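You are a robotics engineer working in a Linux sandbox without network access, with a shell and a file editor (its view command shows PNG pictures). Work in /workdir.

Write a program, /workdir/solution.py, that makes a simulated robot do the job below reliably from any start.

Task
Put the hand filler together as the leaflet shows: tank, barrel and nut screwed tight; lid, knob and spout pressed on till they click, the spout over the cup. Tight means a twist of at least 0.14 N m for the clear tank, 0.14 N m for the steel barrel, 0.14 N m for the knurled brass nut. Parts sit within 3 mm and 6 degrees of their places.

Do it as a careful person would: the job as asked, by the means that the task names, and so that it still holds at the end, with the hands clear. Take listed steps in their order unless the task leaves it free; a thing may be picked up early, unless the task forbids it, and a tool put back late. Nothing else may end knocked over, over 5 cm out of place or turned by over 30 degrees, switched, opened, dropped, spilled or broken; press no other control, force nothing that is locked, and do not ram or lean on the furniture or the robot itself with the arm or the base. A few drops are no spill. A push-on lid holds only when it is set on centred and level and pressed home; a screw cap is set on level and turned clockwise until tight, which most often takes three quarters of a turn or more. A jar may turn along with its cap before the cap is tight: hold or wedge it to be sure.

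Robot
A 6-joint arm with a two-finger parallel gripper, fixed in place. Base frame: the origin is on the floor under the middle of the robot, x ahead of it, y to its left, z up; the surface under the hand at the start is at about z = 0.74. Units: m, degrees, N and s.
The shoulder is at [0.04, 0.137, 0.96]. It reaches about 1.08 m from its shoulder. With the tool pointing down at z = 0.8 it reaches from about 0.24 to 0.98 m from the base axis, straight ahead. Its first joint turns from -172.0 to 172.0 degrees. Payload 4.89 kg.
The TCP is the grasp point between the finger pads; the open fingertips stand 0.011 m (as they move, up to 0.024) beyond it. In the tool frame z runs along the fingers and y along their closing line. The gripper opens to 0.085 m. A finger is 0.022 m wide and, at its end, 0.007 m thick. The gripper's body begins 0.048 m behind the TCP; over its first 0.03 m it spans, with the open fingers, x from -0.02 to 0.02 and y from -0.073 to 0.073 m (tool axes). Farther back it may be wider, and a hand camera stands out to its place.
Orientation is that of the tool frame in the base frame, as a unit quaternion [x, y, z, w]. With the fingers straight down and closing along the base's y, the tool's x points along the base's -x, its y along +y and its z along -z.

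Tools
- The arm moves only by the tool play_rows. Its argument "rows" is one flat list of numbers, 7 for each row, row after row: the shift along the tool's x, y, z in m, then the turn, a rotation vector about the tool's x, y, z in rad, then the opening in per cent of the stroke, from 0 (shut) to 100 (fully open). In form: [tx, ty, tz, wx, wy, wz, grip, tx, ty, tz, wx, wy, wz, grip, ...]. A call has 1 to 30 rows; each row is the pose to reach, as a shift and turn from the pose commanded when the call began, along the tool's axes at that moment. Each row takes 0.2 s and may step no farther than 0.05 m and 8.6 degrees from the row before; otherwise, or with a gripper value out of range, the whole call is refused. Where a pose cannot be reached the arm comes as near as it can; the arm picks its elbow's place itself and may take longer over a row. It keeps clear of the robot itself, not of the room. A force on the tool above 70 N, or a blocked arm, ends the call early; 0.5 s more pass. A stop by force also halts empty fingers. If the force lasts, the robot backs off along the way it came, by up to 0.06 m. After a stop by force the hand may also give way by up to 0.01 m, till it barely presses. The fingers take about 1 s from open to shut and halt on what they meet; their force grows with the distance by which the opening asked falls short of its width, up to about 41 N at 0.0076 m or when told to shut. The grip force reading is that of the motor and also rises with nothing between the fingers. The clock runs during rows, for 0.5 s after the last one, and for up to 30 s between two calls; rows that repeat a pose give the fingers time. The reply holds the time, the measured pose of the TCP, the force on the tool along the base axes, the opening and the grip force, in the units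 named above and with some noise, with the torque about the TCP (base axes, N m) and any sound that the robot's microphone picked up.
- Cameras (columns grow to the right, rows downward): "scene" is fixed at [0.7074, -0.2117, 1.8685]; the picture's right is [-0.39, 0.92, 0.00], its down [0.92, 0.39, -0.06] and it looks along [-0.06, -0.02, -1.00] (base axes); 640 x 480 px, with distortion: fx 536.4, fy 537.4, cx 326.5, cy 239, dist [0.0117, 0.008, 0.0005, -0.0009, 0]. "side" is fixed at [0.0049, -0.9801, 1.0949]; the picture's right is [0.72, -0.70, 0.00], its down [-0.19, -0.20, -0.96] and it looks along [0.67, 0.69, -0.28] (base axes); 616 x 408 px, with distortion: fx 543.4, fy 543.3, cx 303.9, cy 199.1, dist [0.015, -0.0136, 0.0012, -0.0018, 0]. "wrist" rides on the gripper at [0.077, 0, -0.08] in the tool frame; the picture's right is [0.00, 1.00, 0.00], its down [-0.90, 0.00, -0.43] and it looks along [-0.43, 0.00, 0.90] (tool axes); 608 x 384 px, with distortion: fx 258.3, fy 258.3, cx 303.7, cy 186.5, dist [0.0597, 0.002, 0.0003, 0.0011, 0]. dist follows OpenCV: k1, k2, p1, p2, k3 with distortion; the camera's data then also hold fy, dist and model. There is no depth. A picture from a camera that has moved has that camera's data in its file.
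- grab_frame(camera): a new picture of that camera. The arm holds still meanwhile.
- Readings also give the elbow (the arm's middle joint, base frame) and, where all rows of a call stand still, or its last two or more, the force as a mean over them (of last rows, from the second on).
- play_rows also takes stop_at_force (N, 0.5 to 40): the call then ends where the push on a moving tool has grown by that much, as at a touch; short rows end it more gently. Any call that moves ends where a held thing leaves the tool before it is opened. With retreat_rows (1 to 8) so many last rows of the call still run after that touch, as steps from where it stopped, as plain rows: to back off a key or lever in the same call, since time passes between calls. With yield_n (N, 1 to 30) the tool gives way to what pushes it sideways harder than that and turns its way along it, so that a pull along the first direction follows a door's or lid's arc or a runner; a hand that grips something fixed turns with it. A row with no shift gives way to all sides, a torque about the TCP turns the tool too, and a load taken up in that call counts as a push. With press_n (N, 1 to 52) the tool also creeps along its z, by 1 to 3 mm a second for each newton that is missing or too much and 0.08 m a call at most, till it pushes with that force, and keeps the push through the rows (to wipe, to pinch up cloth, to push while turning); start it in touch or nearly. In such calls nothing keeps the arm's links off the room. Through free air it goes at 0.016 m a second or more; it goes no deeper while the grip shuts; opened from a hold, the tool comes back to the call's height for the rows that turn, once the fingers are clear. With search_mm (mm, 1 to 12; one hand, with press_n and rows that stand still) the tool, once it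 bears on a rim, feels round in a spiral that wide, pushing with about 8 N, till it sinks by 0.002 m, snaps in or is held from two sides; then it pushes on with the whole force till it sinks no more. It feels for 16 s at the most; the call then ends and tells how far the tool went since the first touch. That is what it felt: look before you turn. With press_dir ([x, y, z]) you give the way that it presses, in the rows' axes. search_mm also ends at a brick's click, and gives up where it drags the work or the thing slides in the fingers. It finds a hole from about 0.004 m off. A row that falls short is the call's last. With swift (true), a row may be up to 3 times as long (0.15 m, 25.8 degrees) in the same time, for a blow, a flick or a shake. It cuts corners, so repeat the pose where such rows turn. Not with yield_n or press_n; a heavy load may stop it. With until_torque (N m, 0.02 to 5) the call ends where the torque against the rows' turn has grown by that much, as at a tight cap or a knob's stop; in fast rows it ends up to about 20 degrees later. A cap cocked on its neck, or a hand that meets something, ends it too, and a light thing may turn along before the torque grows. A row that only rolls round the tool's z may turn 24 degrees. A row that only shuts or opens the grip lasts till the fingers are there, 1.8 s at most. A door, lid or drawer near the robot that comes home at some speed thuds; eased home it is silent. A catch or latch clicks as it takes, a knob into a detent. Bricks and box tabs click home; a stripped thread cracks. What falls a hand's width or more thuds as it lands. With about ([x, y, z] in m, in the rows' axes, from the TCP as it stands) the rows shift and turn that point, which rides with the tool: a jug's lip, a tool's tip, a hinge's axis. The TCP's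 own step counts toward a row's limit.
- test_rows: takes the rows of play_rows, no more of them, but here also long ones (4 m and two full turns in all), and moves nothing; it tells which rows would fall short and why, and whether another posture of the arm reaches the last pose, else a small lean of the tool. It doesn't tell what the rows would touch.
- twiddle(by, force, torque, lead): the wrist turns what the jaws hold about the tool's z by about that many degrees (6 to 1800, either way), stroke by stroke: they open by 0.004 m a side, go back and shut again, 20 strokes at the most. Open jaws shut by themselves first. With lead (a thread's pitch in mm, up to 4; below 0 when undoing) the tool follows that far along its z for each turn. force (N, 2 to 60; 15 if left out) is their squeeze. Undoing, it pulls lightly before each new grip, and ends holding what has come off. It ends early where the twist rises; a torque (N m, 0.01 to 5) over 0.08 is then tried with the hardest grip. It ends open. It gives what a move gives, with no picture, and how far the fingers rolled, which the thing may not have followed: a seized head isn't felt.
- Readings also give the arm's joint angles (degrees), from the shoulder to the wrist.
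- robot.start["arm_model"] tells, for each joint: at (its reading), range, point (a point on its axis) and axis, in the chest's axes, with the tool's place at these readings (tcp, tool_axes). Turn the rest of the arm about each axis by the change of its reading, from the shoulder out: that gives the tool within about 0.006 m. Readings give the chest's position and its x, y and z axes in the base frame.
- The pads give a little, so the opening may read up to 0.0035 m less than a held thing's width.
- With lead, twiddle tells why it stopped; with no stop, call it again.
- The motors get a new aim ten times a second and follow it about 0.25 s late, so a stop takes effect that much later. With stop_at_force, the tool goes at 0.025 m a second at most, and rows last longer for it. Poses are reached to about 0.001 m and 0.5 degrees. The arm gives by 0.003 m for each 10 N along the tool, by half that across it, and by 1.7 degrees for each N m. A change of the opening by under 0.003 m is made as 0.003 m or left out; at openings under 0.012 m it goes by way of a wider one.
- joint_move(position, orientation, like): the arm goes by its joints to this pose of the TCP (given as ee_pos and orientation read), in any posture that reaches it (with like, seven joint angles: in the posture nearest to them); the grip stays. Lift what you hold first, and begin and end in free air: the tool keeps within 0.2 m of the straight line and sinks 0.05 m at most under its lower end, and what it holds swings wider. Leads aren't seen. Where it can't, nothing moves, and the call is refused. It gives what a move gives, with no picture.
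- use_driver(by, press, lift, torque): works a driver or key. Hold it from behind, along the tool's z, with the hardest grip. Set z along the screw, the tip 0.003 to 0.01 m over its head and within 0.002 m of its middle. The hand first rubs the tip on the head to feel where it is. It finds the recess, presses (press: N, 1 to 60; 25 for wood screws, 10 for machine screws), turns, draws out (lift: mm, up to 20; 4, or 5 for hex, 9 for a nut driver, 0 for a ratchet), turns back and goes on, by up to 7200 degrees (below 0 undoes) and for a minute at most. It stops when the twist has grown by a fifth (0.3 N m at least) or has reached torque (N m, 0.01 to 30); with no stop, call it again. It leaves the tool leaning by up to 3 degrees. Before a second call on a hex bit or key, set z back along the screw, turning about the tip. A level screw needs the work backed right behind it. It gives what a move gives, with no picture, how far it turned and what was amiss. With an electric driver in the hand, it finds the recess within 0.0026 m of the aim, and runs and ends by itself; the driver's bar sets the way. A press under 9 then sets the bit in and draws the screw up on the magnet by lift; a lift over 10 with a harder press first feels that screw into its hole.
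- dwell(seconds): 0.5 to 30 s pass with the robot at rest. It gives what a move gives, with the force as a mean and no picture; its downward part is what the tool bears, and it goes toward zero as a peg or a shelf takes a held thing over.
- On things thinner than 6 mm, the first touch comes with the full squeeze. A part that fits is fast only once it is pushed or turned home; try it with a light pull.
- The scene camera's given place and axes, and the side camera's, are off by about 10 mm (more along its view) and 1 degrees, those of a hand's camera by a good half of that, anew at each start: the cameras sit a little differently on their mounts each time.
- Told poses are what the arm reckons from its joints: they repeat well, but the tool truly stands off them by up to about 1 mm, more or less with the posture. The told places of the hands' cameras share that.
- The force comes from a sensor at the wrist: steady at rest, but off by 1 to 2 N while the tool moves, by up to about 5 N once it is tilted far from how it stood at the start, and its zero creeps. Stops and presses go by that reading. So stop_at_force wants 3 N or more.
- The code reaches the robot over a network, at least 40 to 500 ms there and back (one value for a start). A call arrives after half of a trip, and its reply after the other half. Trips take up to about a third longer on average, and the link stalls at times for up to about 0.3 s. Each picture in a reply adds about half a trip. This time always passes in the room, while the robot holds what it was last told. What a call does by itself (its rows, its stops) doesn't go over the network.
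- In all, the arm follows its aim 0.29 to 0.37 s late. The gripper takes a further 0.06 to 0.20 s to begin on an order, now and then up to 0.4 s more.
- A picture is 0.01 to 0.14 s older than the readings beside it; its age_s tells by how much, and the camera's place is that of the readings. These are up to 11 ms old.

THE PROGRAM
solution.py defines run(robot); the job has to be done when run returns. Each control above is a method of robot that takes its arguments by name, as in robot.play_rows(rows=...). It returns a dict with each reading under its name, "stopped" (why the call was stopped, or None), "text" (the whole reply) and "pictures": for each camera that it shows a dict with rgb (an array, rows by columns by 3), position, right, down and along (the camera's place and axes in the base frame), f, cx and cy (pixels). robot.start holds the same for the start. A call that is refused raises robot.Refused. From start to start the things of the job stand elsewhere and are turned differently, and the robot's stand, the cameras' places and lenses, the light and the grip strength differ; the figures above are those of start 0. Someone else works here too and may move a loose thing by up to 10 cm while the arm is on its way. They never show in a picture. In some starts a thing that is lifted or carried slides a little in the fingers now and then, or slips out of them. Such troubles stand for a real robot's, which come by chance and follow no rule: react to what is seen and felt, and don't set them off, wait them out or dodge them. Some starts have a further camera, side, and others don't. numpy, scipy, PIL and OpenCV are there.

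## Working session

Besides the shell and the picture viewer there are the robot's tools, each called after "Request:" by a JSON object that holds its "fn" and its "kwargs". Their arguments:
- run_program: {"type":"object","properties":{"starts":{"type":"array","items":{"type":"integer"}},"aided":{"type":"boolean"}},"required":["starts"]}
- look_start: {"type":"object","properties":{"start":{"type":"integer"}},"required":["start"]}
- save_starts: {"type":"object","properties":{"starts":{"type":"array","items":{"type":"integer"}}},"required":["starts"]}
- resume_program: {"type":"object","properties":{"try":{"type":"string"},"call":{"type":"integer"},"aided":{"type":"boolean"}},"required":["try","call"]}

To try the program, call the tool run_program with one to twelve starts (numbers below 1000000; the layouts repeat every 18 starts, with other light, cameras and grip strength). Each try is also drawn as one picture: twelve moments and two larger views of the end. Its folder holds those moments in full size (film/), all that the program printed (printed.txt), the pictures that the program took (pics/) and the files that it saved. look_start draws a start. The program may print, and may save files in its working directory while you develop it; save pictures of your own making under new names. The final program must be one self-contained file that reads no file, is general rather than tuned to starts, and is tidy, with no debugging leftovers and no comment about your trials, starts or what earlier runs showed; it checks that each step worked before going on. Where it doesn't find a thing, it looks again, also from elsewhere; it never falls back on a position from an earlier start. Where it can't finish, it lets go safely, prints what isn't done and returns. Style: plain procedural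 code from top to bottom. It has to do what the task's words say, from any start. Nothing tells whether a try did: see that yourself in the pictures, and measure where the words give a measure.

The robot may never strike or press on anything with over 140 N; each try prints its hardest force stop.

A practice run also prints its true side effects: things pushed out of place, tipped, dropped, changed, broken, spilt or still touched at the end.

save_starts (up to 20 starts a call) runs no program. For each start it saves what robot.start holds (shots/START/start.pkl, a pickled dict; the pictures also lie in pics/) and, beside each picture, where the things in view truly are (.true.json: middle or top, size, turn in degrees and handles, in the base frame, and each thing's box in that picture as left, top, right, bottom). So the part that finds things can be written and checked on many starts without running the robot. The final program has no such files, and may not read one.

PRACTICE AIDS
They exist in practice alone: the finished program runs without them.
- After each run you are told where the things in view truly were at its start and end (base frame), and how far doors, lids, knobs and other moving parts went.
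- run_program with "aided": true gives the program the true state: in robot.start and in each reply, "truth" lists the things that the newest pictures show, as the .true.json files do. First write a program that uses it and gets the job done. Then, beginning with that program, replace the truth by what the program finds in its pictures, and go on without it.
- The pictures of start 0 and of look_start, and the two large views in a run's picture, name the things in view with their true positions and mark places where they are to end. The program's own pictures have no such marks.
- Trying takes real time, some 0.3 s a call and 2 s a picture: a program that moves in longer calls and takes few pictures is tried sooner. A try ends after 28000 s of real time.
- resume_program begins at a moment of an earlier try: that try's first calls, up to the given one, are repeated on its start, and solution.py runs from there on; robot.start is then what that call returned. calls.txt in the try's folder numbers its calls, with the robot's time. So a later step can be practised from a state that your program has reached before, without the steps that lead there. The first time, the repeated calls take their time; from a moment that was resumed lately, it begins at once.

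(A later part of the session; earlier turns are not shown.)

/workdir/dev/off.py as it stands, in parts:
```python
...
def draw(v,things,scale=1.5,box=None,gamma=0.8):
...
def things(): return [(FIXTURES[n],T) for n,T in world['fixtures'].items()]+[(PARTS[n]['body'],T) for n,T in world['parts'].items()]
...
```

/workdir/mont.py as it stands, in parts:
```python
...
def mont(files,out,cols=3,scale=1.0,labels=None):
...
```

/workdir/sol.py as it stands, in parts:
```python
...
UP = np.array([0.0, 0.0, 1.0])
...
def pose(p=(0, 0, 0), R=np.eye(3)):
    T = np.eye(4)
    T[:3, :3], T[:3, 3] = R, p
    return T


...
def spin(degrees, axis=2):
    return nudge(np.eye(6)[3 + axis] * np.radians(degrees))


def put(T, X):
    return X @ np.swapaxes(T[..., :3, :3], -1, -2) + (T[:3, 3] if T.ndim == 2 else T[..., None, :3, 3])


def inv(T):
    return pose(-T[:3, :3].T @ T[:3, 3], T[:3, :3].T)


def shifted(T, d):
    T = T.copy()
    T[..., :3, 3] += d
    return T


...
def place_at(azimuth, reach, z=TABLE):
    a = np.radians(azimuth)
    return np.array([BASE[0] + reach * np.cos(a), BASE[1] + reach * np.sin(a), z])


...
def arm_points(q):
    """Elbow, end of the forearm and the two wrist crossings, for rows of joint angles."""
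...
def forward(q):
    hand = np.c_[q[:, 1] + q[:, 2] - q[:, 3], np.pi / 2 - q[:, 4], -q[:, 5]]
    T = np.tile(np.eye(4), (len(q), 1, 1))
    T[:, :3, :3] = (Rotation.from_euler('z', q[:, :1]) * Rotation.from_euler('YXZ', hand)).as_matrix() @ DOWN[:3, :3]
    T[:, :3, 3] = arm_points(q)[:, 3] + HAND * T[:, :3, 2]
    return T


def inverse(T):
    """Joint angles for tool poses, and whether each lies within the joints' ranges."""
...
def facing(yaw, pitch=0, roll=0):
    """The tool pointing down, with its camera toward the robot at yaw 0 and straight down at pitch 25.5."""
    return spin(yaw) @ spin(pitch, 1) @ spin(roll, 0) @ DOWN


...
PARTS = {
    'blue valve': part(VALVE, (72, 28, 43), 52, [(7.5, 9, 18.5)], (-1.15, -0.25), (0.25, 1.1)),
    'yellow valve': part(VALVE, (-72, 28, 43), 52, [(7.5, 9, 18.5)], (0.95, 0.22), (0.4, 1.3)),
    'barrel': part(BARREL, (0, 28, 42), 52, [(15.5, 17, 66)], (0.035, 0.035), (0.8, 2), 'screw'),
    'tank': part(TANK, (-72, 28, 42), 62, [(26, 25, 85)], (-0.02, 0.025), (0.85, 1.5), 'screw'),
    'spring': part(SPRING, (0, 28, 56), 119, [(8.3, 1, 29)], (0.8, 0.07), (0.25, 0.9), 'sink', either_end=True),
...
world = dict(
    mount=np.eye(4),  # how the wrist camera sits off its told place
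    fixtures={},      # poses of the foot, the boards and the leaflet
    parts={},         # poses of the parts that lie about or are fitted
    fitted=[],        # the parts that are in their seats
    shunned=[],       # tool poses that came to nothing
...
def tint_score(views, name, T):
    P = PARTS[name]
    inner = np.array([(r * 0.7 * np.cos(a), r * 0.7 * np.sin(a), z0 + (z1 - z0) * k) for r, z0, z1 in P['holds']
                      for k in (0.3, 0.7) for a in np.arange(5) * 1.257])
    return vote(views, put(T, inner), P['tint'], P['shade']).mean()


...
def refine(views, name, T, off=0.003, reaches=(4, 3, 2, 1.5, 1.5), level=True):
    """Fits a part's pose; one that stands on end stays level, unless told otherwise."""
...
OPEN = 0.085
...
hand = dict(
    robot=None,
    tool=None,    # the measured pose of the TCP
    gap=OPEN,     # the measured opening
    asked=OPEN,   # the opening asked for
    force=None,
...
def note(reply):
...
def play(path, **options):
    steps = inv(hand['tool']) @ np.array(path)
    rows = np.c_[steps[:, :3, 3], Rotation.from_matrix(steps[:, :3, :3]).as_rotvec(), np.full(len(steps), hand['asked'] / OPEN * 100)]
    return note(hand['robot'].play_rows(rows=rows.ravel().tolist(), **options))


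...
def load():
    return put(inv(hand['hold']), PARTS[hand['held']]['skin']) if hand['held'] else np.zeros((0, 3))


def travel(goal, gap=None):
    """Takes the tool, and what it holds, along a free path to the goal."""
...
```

```bash
cd /workdir && sed -n 91,125p runs/019_start10/printed.txt | cut -c1-220; cat > vw.py <<'E'
"""vw.py RUN n1 n2 ...  : views with the world's belief drawn; 'h' suffix crops on the held part; 'n:name' crops on a part"""
from dev.off import *
d=glob.glob('/workdir/runs/%s*'%sys.argv[1])[0]; ims=[]
for a in sys.argv[2:]:
    raw=a.startswith('r'); a=a.lstrip('r'); n,_,nm=a.partition(':'); h=n.endswith('h'); n=int(n.rstrip('h'))
    f='%s/v%03d.pkl'%(d,n); world.update(pk(f)['world']); v=load(f); nm=v['d']['held'] if h else nm
    if nm:
        T=world['parts'][nm]; ims.append(draw(v,[] if raw else [(PARTS[nm]['body'],T)],400,put(T,PARTS[nm]['skin']*1.2)))
    else: ims.append(draw(v,[] if raw else things(),1.0 if len(sys.argv)>4 else 1.4))
mont(ims,'v/a.png',4 if nm else 2,labels=sys.argv[2:])
E
python vw.py 019 18h r18h 25h r25h 34h r34h 38h r38h
```

```text
 157   328    study -> barrel 0.12 err [ 0.3 -0.8  1.8] lean 0/0 v40 
 157   328    study -> barrel 0.13 err [ 0.3 -0.7  0.1] lean 0/0 v40 
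 157   328    study -> barrel 0.12 err [ 0.3 -1.   0.6] lean 1/0 v40 
 157   328    survey (0,)
 175   360      check foot 0.60 shift [ 0.1  0.4 -0.7] err [ 0.5  0.4 -0.5]
 175   360      find_fixture -> parts board 0.42 err [ 0.3  1.3 -0. ] 
 175   360      find_fixture -> fittings board 0.52  
 175   360      find_parts -> cup:1 lid:1 strainer:1 ring:1 nut:2 knob:1 spout:5 tank:2 barrel:4 piston:5 spring:1 (12s)
 180   394    study -> barrel 0.10 err [461.3 279.8 -22.3] lean 90/0 v50 
 180   394    study -> barrel 0.13 err [462.6 352.2 -21.9] lean 90/0 v50 
 180   394    study -> barrel 0.12 err [463.8 282.4 -16.4] lean 103/0 v50 
 185   411    study -> barrel 0.10 err [465.5 484.4 -23.6] lean 93/0 v52 
 185   411    study -> barrel 0.14 err [367.2 586.6   5.2] lean 179/0 v52 
 185   411    study -> barrel 0.10 err [466.4 377.  -20. ] lean 90/0 v52 
 189   425    check foot 0.57 shift [ 0.3 -0.5  0.4] err [ 0.7 -0.1 -0.1]
 189   425    study -> barrel 0.19 err [244.9 310.7  20.9] lean 91/0 v54 
 189   425    study -> barrel 0.22 err [235.1 310.   21.5] lean 90/0 v54 
 189   425    study -> barrel 0.15 err [182.6 305.4  20.9] lean 62/0 v54 
 189   425    locate -> off seat 25.8 -20.9 90.1 (47s)
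 189   425    plan_fitting -> None 
 189   425    plan_standing -> merit -3.4 slant 55 tilt 35>55 side 7.5 tipz 34.0 r 0.56 tgt lean 0 
 191   437    prelook 0.15 shift [-0.  -0.1  0. ] err [235.1 309.9  21.5] lean 90/0 v55
barrel: the fingers did not close on the barrel as they should
 200   454    check foot 0.62 shift [-0.1  0.3  0.5] err [0.7 0.2 0.4]
 200   454    study -> barrel 0.15 err [238.7 309.9  14.8] lean 76/0 v57 
 200   454    study -> barrel 0.16 err [175.6 290.8  13.6] lean 90/0 v57 
 200   454    study -> barrel 0.14 err [244.6 311.8  13.6] lean 91/0 v57 
 205   470    check foot 0.47 shift [ 0.2 -0.4 -0.4] err [ 0.9 -0.2  0. ]
 205   470    study -> barrel 0.16 err [169.  291.4   7.4] lean 73/0 v59 
 205   470    study -> barrel 0.15 err [174.9 293.6  13.3] lean 73/0 v59 
 205   470    study -> barrel 0.19 err [238.3 301.5  19.9] lean 91/0 v59 
 209   483    check foot 0.54 shift [0.  0.3 0.1] err [0.9 0.1 0.1]
 209   483    study -> barrel 0.19 err [239.  301.3  18.8] lean 89/0 v61 
 209   483    study -> barrel 0.21 err [246.4 302.   18.7] lean 89/0 v61 
 209   483    study -> barrel 0.16 err [169.4 294.3  20.1] lean 87/0 v61 
```

View /workdir/v/a.png

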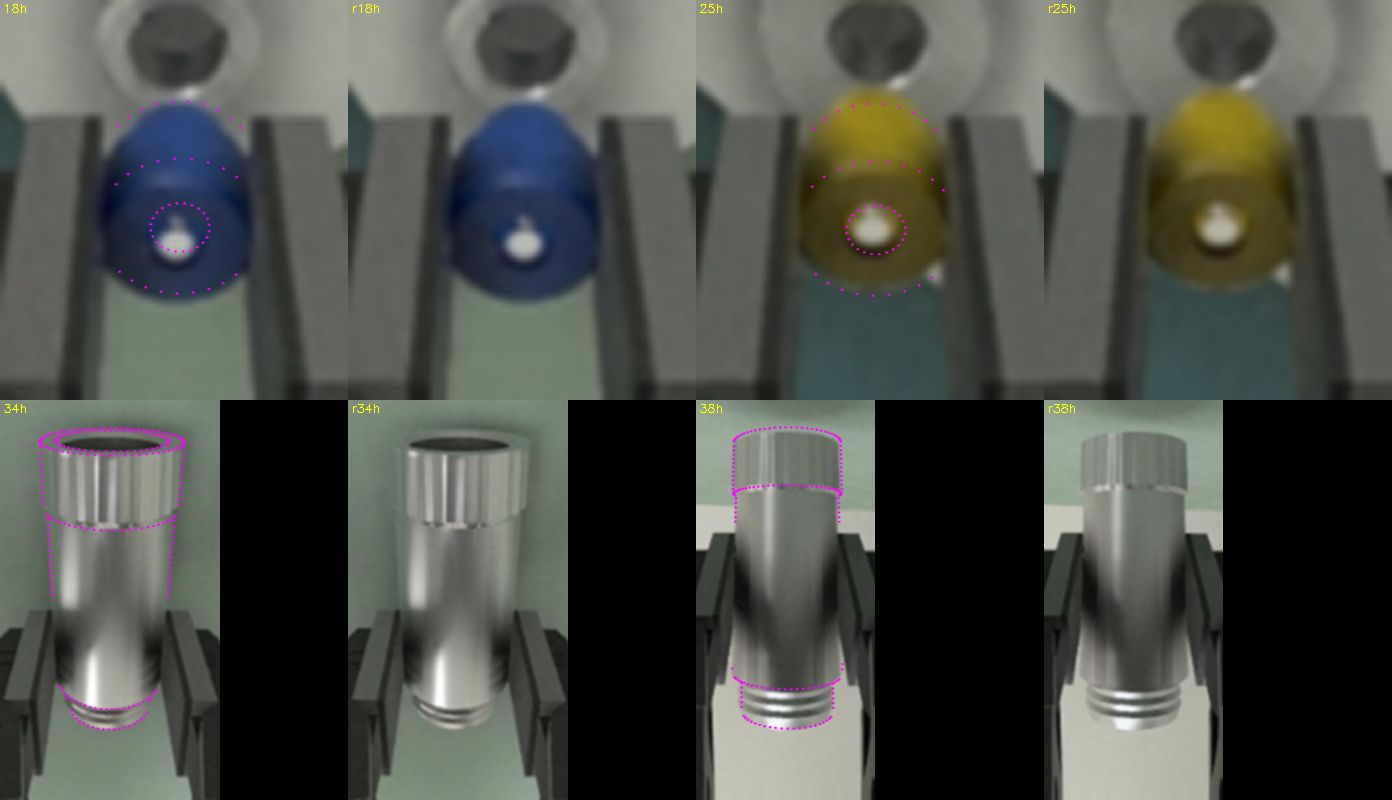

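```bash
cd /workdir && python - <<'E'
from dev.off import *
d='runs/019_start10'
for n in (37,38,39):
    w=pk(d+'/v%03d.pkl'%n); T=pose(w['p'],w['R']); print(n,w['p'],np.degrees(inverse(T)[0]).round(0),arm_points(inverse(T)[0]).round(3).tolist())
world.update(pk(d+'/v040.pkl')['world']); V=[load(d+'/v%03d.pkl'%n) for n in (39,40)]
T,s=refine(V,'barrel',world['parts']['barrel']); print(s,tint_score(V,'barrel',T))
E
sed -n 146,153p runs/019_start10/calls.txt; python vw.py 019 39:barrel r39:barrel 40:barrel r40:barrel 20:'blue valve' 21:'blue valve' 35:barrel 36:barrel
```

```text
37 [ 0.3402 -0.4763  0.8023] [[-89.  28. 117. 132.  56.  69.]] [[[0.064, -0.197, 1.337], [0.068, -0.426, 1.019], [0.202, -0.424, 1.019], [0.204, -0.521, 0.997]]]
38 [ 0.3671 -0.4533  0.8079] [[-67.  46. 137. 238.  97.   4.]] [[[0.179, -0.28, 1.257], [0.171, -0.261, 0.865], [0.294, -0.208, 0.865], [0.317, -0.261, 0.947]]]
39 [ 0.3686 -0.4637  0.8463] [[-71.  20. 116. 141.  89. -15.]] [[[0.107, -0.137, 1.36], [0.197, -0.395, 1.079], [0.323, -0.351, 1.079], [0.356, -0.445, 1.087]]]
0.16745765544055022 0.15433207865887316
146 307.9 s play_rows
147 312.5 s play_rows
148 312.6 s grab_frame
149 314.1 s play_rows
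150 315.3 s play_rows
151 316.9 s play_rows
152 317.8 s play_rows
153 318.8 s play_rows
```

View /workdir/v/a.png

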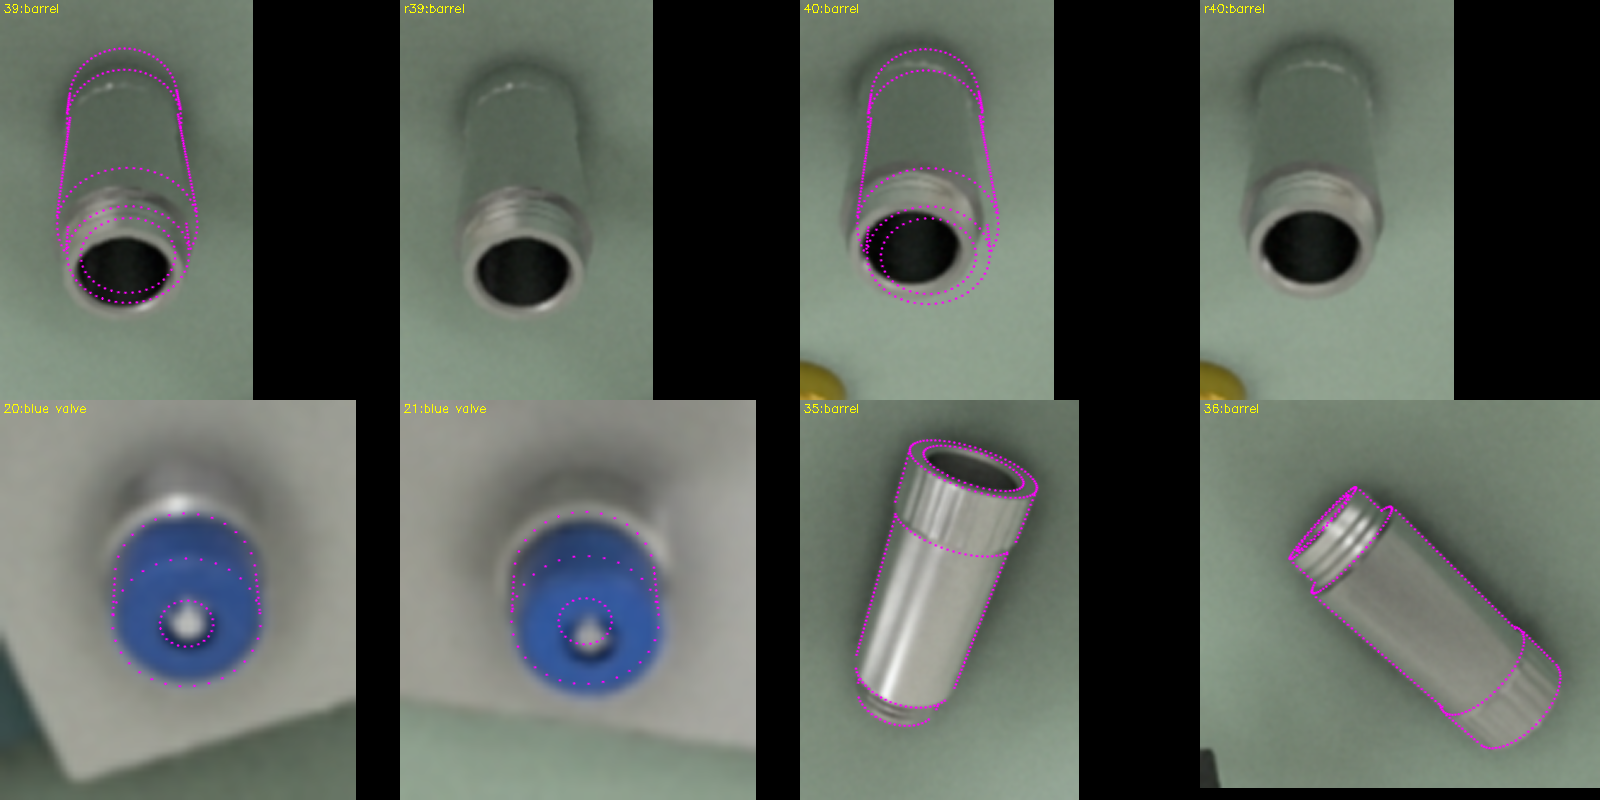

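```bash
cd /workdir && cp sol.py solution.py && cat >> solution.py <<'E'
def run(robot):
    hand['robot']=robot; hand['asked']=0
    r=robot.dwell(seconds=0.5); note(r); print(r['text'])
    for dz in (0.005,0.015,0.03):
        d=hand['tool'][:3,:3].T@[0,0,-dz]
        r=robot.test_rows(rows=[*d.tolist(),0,0,0,0]); print({k:v for k,v in r.items() if k!='pictures'})
    for k in range(3):
        r=play([shifted(hand['tool'],-UP*0.004)]*2); print(r['ee_pos'],r['joint angles'],r['stopped'],r['force'])
    print(r['text'])
E
```

```text
(no output)
```

Request:
{"fn": "resume_program", "kwargs": {"try": "019_start10", "call": 147, "aided": true}}

```text
start 10: the program ran to its end; ended at 318 s after 7 calls; force stops 0; side effects: fp barrel is still touched; picture: runs/020_start10/film.png
truly, at the start (base frame, m): filler foot middle [0.584, -0.194, 0.766], turned 5.0 degrees; yellow valve middle [0.516, 0.084, 0.755], turned -40.0 degrees; blue valve middle [0.507, -0.572, 0.755], turned -2.0 degrees; green strainer middle [0.739, 0.085, 0.776], turned 16.0 degrees; brass spring middle [0.756, -0.61, 0.765], turned -58.0 degrees; piston middle [0.724, -0.479, 0.789], turned -92.0 degrees; red stop ring middle [0.64, -0.62, 0.746], turned -48.0 degrees; orange drip cup middle [0.649, 0.008, 0.764], turned -126.0 degrees; clear tank middle [0.715, 0.156, 0.788], turned -94.0 degrees; black tank lid middle [0.588, 0.105, 0.759], turned -62.0 degrees; steel barrel middle [0.741, -0.434, 0.763], turned -176.0 degrees; knurled brass nut middle [0.474, -0.372, 0.748], turned -153.0 degrees; black palm knob middle [0.562, -0.52, 0.757], turned 113.0 degrees; white spout middle [0.695, -0.558, 0.768], turned -92.0 degrees; filler fittings board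 middle [0.639, -0.475, 0.755], turned -92.0 degrees
truly, at the end (base frame, m): filler foot middle [0.584, -0.194, 0.766], turned 5.0 degrees; yellow valve middle [0.509, -0.172, 0.792], turned -69.0 degrees; blue valve middle [0.653, -0.159, 0.792], turned 31.0 degrees; green strainer middle [0.739, 0.085, 0.776], turned 16.0 degrees; brass spring middle [0.756, -0.61, 0.765], turned -58.0 degrees; piston middle [0.724, -0.479, 0.789], turned -92.0 degrees; red stop ring middle [0.64, -0.62, 0.746], turned -48.0 degrees; orange drip cup middle [0.649, 0.008, 0.764], turned -126.0 degrees; clear tank middle [0.715, 0.156, 0.788], turned -94.0 degrees; black tank lid middle [0.588, 0.105, 0.759], turned -62.0 degrees; steel barrel middle [0.371, -0.468, 0.787], turned 90.0 degrees; knurled brass nut middle [0.474, -0.372, 0.748], turned -153.0 degrees; black palm knob middle [0.562, -0.52, 0.757], turned 113.0 degrees; white spout middle [0.695, -0.558, 0.768], turned -92.0 degrees; filler fittings board middle [0.639, -0.475, 0.755], turned -92.0 degrees
': 0, 'foot_top_z': [0.783, 0.802]}, {'name': 'green strainer', 'centre': [0.739, 0.085, 0.776], 'size': [0.045, 0.045, 0.06], 'yaw': 16.0, 'tilt': 0, 'foot_top_z': [0.746, 0.805]}, {'name': 'brass spring', 'centre': [0.756, -0.61, 0.765], 'size': [0.017, 0.017, 0.03], 'yaw': -58.0, 'tilt': 0, 'foot_top_z': [0.75, 0.78]}, {'name': 'piston', 'centre': [0.724, -0.479, 0.789], 'size': [0.018, 0.018, 0.082], 'yaw': -92.0, 'tilt': 0, 'foot_top_z': [0.748, 0.83]}, {'name': 'red stop ring', 'centre': [0.64, -0.62, 0.746], 'size': [0.024, 0.024, 0.012], 'yaw': -48.0, 'tilt': 0, 'foot_top_z': [0.74, 0.752]}, {'name': 'orange drip cup', 'centre': [0.649, 0.008, 0.764], 'size': [0.04, 0.04, 0.036], 'yaw': -126.0, 'tilt': 0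, 'foot_top_z': [0.746, 0.782]}, {'name': 'clear tank', 'centre': [0.715, 0.156, 0.788], 'size': [0.052, 0.052, 0.085], 'yaw': -94.0, 'tilt': 0, 'foot_top_z': [0.746, 0.831]}, {'name': 'black tank lid', 'centre': [0.588, 0.105, 0.759], 'size': [0.059, 0.059, 0.026], 'yaw': -62.0, 'tilt': 0, 'foot_top_z': [0.746, 0.772]}, {'name': 'steel barrel', 'centre': [0.371, -0.467, 0.799], 'size': [0.033, 0.033, 0.077], 'yaw': 90.0, 'tilt': 0, 'foot_top_z': [0.76, 0.837]}, {'name': 'knurled brass nut', 'centre': [0.474, -0.372, 0.748], 'size': [0.038, 0.038, 0.016], 'yaw': -153.0, 'tilt': 0, 'foot_top_z': [0.74, 0.756]}, {'name': 'black palm knob', 'centre': [0.562, -0.52, 0.757], 'size': [0.034, 0.034, 0.022], 'yaw': 113.0, 'tilt': 0, 'foot_top_z': [0.746, 0.768]}, {'name': 'white spout', 'centre': [0.695, -0.558, 0.768], 'size': [0.03, 0.081, 0.045], 'yaw': -92.0, 'tilt': 0, 'foot_top_z': [0.746, 0.791]}, {'name': 'filler fittings board', 'centre': [0.639, -0.475, 0.755], 'size': [0.26, 0.28, 0.03], 'yaw': -92.0, 'tilt': 0, 'foot_top_z': [0.74, 0.77]}]}
[0.3672, -0.4536, 0.8045] [-67.0, 46.5, 0.0, 137.2, 238.3, 96.7, 4.4] None [-0.7, -0.9, -1.4]
[0.3672, -0.4536, 0.7995] [-67.0, 47.4, 0.0, 136.9, 239.0, 96.7, 4.4] None [-0.5, -1.0, -1.5]
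[0.3673, -0.4538, 0.7958] [-67.0, 48.1, 0.0, 136.7, 239.5, 96.7, 4.4] None [-0.6, -1.0, -1.6]
clock: 317.5
ee_pos: [0.3673, -0.4538, 0.7958]
orientation: [0.539, 0.704, -0.283, 0.365]
force: [-0.6, -1.0, -1.6]
wrist_torque: [0.29, 0.0, 0.07]
finger_gap: 0.0301
grasp_force: 29.2
joint angles: [-67.0, 48.1, 0.0, 136.7, 239.5, 96.7, 4.4]
elbow: [0.19, -0.2882, 1.244]
joints allow a turn about the tool's z of: [170.0, -180.0]
chest position: [-0.0001, 0.0001, 0.96]
chest axes: [[1.0, 0.0, 0.0], [0.0, 1.0, 0.0], [0.0, 0.0, 1.0]]
```

```bash
cd /workdir && cut -c1-700 runs/020_start10/printed.txt | grep -a "^{" ; python - <<'E'
from dev.off import *
d='runs/019_start10'
w=pk(d+'/v038.pkl'); w2=pk(d+'/v039.pkl'); print(w2['world']['parts']['barrel'], w['hold'], w2['hold'])
T=shifted(w2['world']['parts']['barrel']@w2['hold'],-UP*.006); print(T,np.degrees(inverse(T)[0]))
E
```

```text
{'stopped': None, 'text': 'every row is in reach', 'every row is in reach': '', 'truth': [{'name': 'filler foot', 'centre': [0.584, -0.194, 0.766], 'size': [0.22, 0.14, 0.052], 'yaw': 5.0, 'tilt': 0, 'foot_top_z': [0.74, 0.792]}, {'name': 'yellow valve', 'centre': [0.509, -0.172, 0.792], 'size': [0.015, 0.015, 0.019], 'yaw': -69.0, 'tilt': 0, 'foot_top_z': [0.783, 0.802]}, {'name': 'blue valve', 'centre': [0.653, -0.159, 0.792], 'size': [0.015, 0.015, 0.019], 'yaw': 31.0, 'tilt': 0, 'foot_top_z': [0.783, 0.802]}, {'name': 'green strainer', 'centre': [0.739, 0.085, 0.776], 'size': [0.045, 0.045, 0.06], 'yaw': 16.0, 'tilt': 0, 'foot_top_z': [0.746, 0.805]}, {'name': 'brass spring', 'centre': [
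{'stopped': None, 'text': 'every row is in reach', 'every row is in reach': '', 'truth': [{'name': 'filler foot', 'centre': [0.584, -0.194, 0.766], 'size': [0.22, 0.14, 0.052], 'yaw': 5.0, 'tilt': 0, 'foot_top_z': [0.74, 0.792]}, {'name': 'yellow valve', 'centre': [0.509, -0.172, 0.792], 'size': [0.015, 0.015, 0.019], 'yaw': -69.0, 'tilt': 0, 'foot_top_z': [0.783, 0.802]}, {'name': 'blue valve', 'centre': [0.653, -0.159, 0.792], 'size': [0.015, 0.015, 0.019], 'yaw': 31.0, 'tilt': 0, 'foot_top_z': [0.783, 0.802]}, {'name': 'green strainer', 'centre': [0.739, 0.085, 0.776], 'size': [0.045, 0.045, 0.06], 'yaw': 16.0, 'tilt': 0, 'foot_top_z': [0.746, 0.805]}, {'name': 'brass spring', 'centre': [
{'stopped': None, 'text': "would fall short: row 1 (row 1: the arm would meet the robot's body; short by 0.015 m and 0.0 degrees; no clear posture reaches the last pose from here; it does with the tool turned by [-2.0, 8.0, -12.0] degrees about the base axes)", 'would fall short': "row 1 (row 1: the arm would meet the robot's body; short by 0.015 m and 0.0 degrees; no clear posture reaches the last pose from here; it does with the tool turned by [-2.0, 8.0, -12.0] degrees about the base axes)", 'truth': [{'name': 'filler foot', 'centre': [0.584, -0.194, 0.766], 'size': [0.22, 0.14, 0.052], 'yaw': 5.0, 'tilt': 0, 'foot_top_z': [0.74, 0.792]}, {'name': 'yellow valve', 'centre': [0.509, -0.172,
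[[ 0.2588  0.9659  0.      0.3707]
 [-0.9659  0.2588  0.     -0.4659]
 [ 0.      0.      1.      0.74  ]
 [ 0.      0.      0.      1.    ]] [[-0.5736  0.      0.8192 -0.013 ]
 [ 0.      1.      0.      0.    ]
 [-0.8192  0.     -0.5736  0.0476]
 [ 0.      0.      0.      1.    ]] [[-0.5135 -0.      0.8581 -0.0141]
 [-0.      1.     -0.     -0.    ]
 [-0.8581 -0.     -0.5135  0.0459]
 [ 0.      0.      0.      1.    ]]
[[-0.1329  0.9659  0.2221  0.367 ]
 [ 0.496   0.2588 -0.8288 -0.4523]
 [-0.8581 -0.     -0.5135  0.7799]
 [ 0.      0.      0.      1.    ]] [[-66.8638  54.8174 135.1857 248.8492  96.9753   4.1988]]
```

```bash
cd /workdir && cp sol.py solution.py && cat >> solution.py <<'E'
def run(robot):
    import pickle
    hand['robot']=robot; note(robot.start); rng=np.random.default_rng(1); out=[]
    travel(pose(place_at(0,0.6,1.05))@facing(0),OPEN)
    while len(out)<900:
        az=rng.uniform(-90,90); d=rng.uniform(0,360)
        T=pose(place_at(az,rng.choice([rng.uniform(0.3,0.6),rng.uniform(0.3,1.08)]),rng.choice([rng.uniform(0.76,0.8),rng.uniform(0.76,1.0)])))@spin(d)@spin(rng.uniform(0,65),1)@spin(-d)@facing(az+rng.uniform(-180,180))
        q,ok=inverse(T)
        if not ok[0]: continue
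        q0=inverse(hand['tool'])[0][0]
        path=forward(np.linspace(q0,q[0],21)[1:]); steps=inv(hand['tool'])@path
        rows=np.c_[steps[:,:3,3],Rotation.from_matrix(steps[:,:3,:3]).as_rotvec(),np.full(20,100.)]
        try: t=robot.test_rows(rows=rows.ravel().tolist())['text']
        except robot.Refused as e: t='REF '+str(e)
        out.append((q[0],T,t))
    pickle.dump(out,open('reach.pkl','wb'))
E
```

```text
(no output)
```

Request:
{"fn": "run_program", "kwargs": {"starts": [10], "aided": true}}

```text
start 10: the program ran to its end; ended at 93 s after 901 calls; force stops 0; side effects: none; picture: runs/021_start10/film.png
truly, at the start (base frame, m): filler foot middle [0.584, -0.194, 0.766], turned 5.0 degrees; yellow valve middle [0.516, 0.084, 0.755], turned -40.0 degrees; blue valve middle [0.507, -0.572, 0.755], turned -2.0 degrees; green strainer middle [0.739, 0.085, 0.776], turned 16.0 degrees; brass spring middle [0.756, -0.61, 0.765], turned -58.0 degrees; piston middle [0.724, -0.479, 0.789], turned -92.0 degrees; red stop ring middle [0.64, -0.62, 0.746], turned -48.0 degrees; orange drip cup middle [0.649, 0.008, 0.764], turned -126.0 degrees; clear tank middle [0.715, 0.156, 0.788], turned -94.0 degrees; black tank lid middle [0.588, 0.105, 0.759], turned -62.0 degrees; steel barrel middle [0.741, -0.434, 0.763], turned -176.0 degrees; knurled brass nut middle [0.474, -0.372, 0.748], turned -153.0 degrees; black palm knob middle [0.562, -0.52, 0.757], turned 113.0 degrees; white spout middle [0.695, -0.558, 0.768], turned -92.0 degrees; filler fittings board middle [0.639, -0.475, 0.755], turned -92.0 degrees
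truly, at the end (base frame, m): filler foot middle [0.584, -0.194, 0.766], turned 5.0 degrees; yellow valve middle [0.516, 0.084, 0.755], turned -40.0 degrees; blue valve middle [0.507, -0.572, 0.755], turned -2.0 degrees; green strainer middle [0.739, 0.085, 0.776], turned 16.0 degrees; brass spring middle [0.756, -0.61, 0.765], turned -58.0 degrees; piston middle [0.724, -0.479, 0.789], turned -92.0 degrees; red stop ring middle [0.64, -0.62, 0.746], turned -48.0 degrees; orange drip cup middle [0.649, 0.008, 0.764], turned -126.0 degrees; clear tank middle [0.715, 0.156, 0.788], turned -94.0 degrees; black tank lid middle [0.588, 0.105, 0.759], turned -62.0 degrees; steel barrel middle [0.741, -0.434, 0.763], turned -176.0 degrees; knurled brass nut middle [0.474, -0.372, 0.748], turned -153.0 degrees; black palm knob middle [0.562, -0.52, 0.757], turned 113.0 degrees; white spout middle [0.695, -0.558, 0.768], turned -92.0 degrees; filler parts board middle [0.641, 0.095, 0.749], turned -94.0 degrees; hand filler leaflet middle [0.917, -0.157, 0.873], turned -91.0 degrees
```

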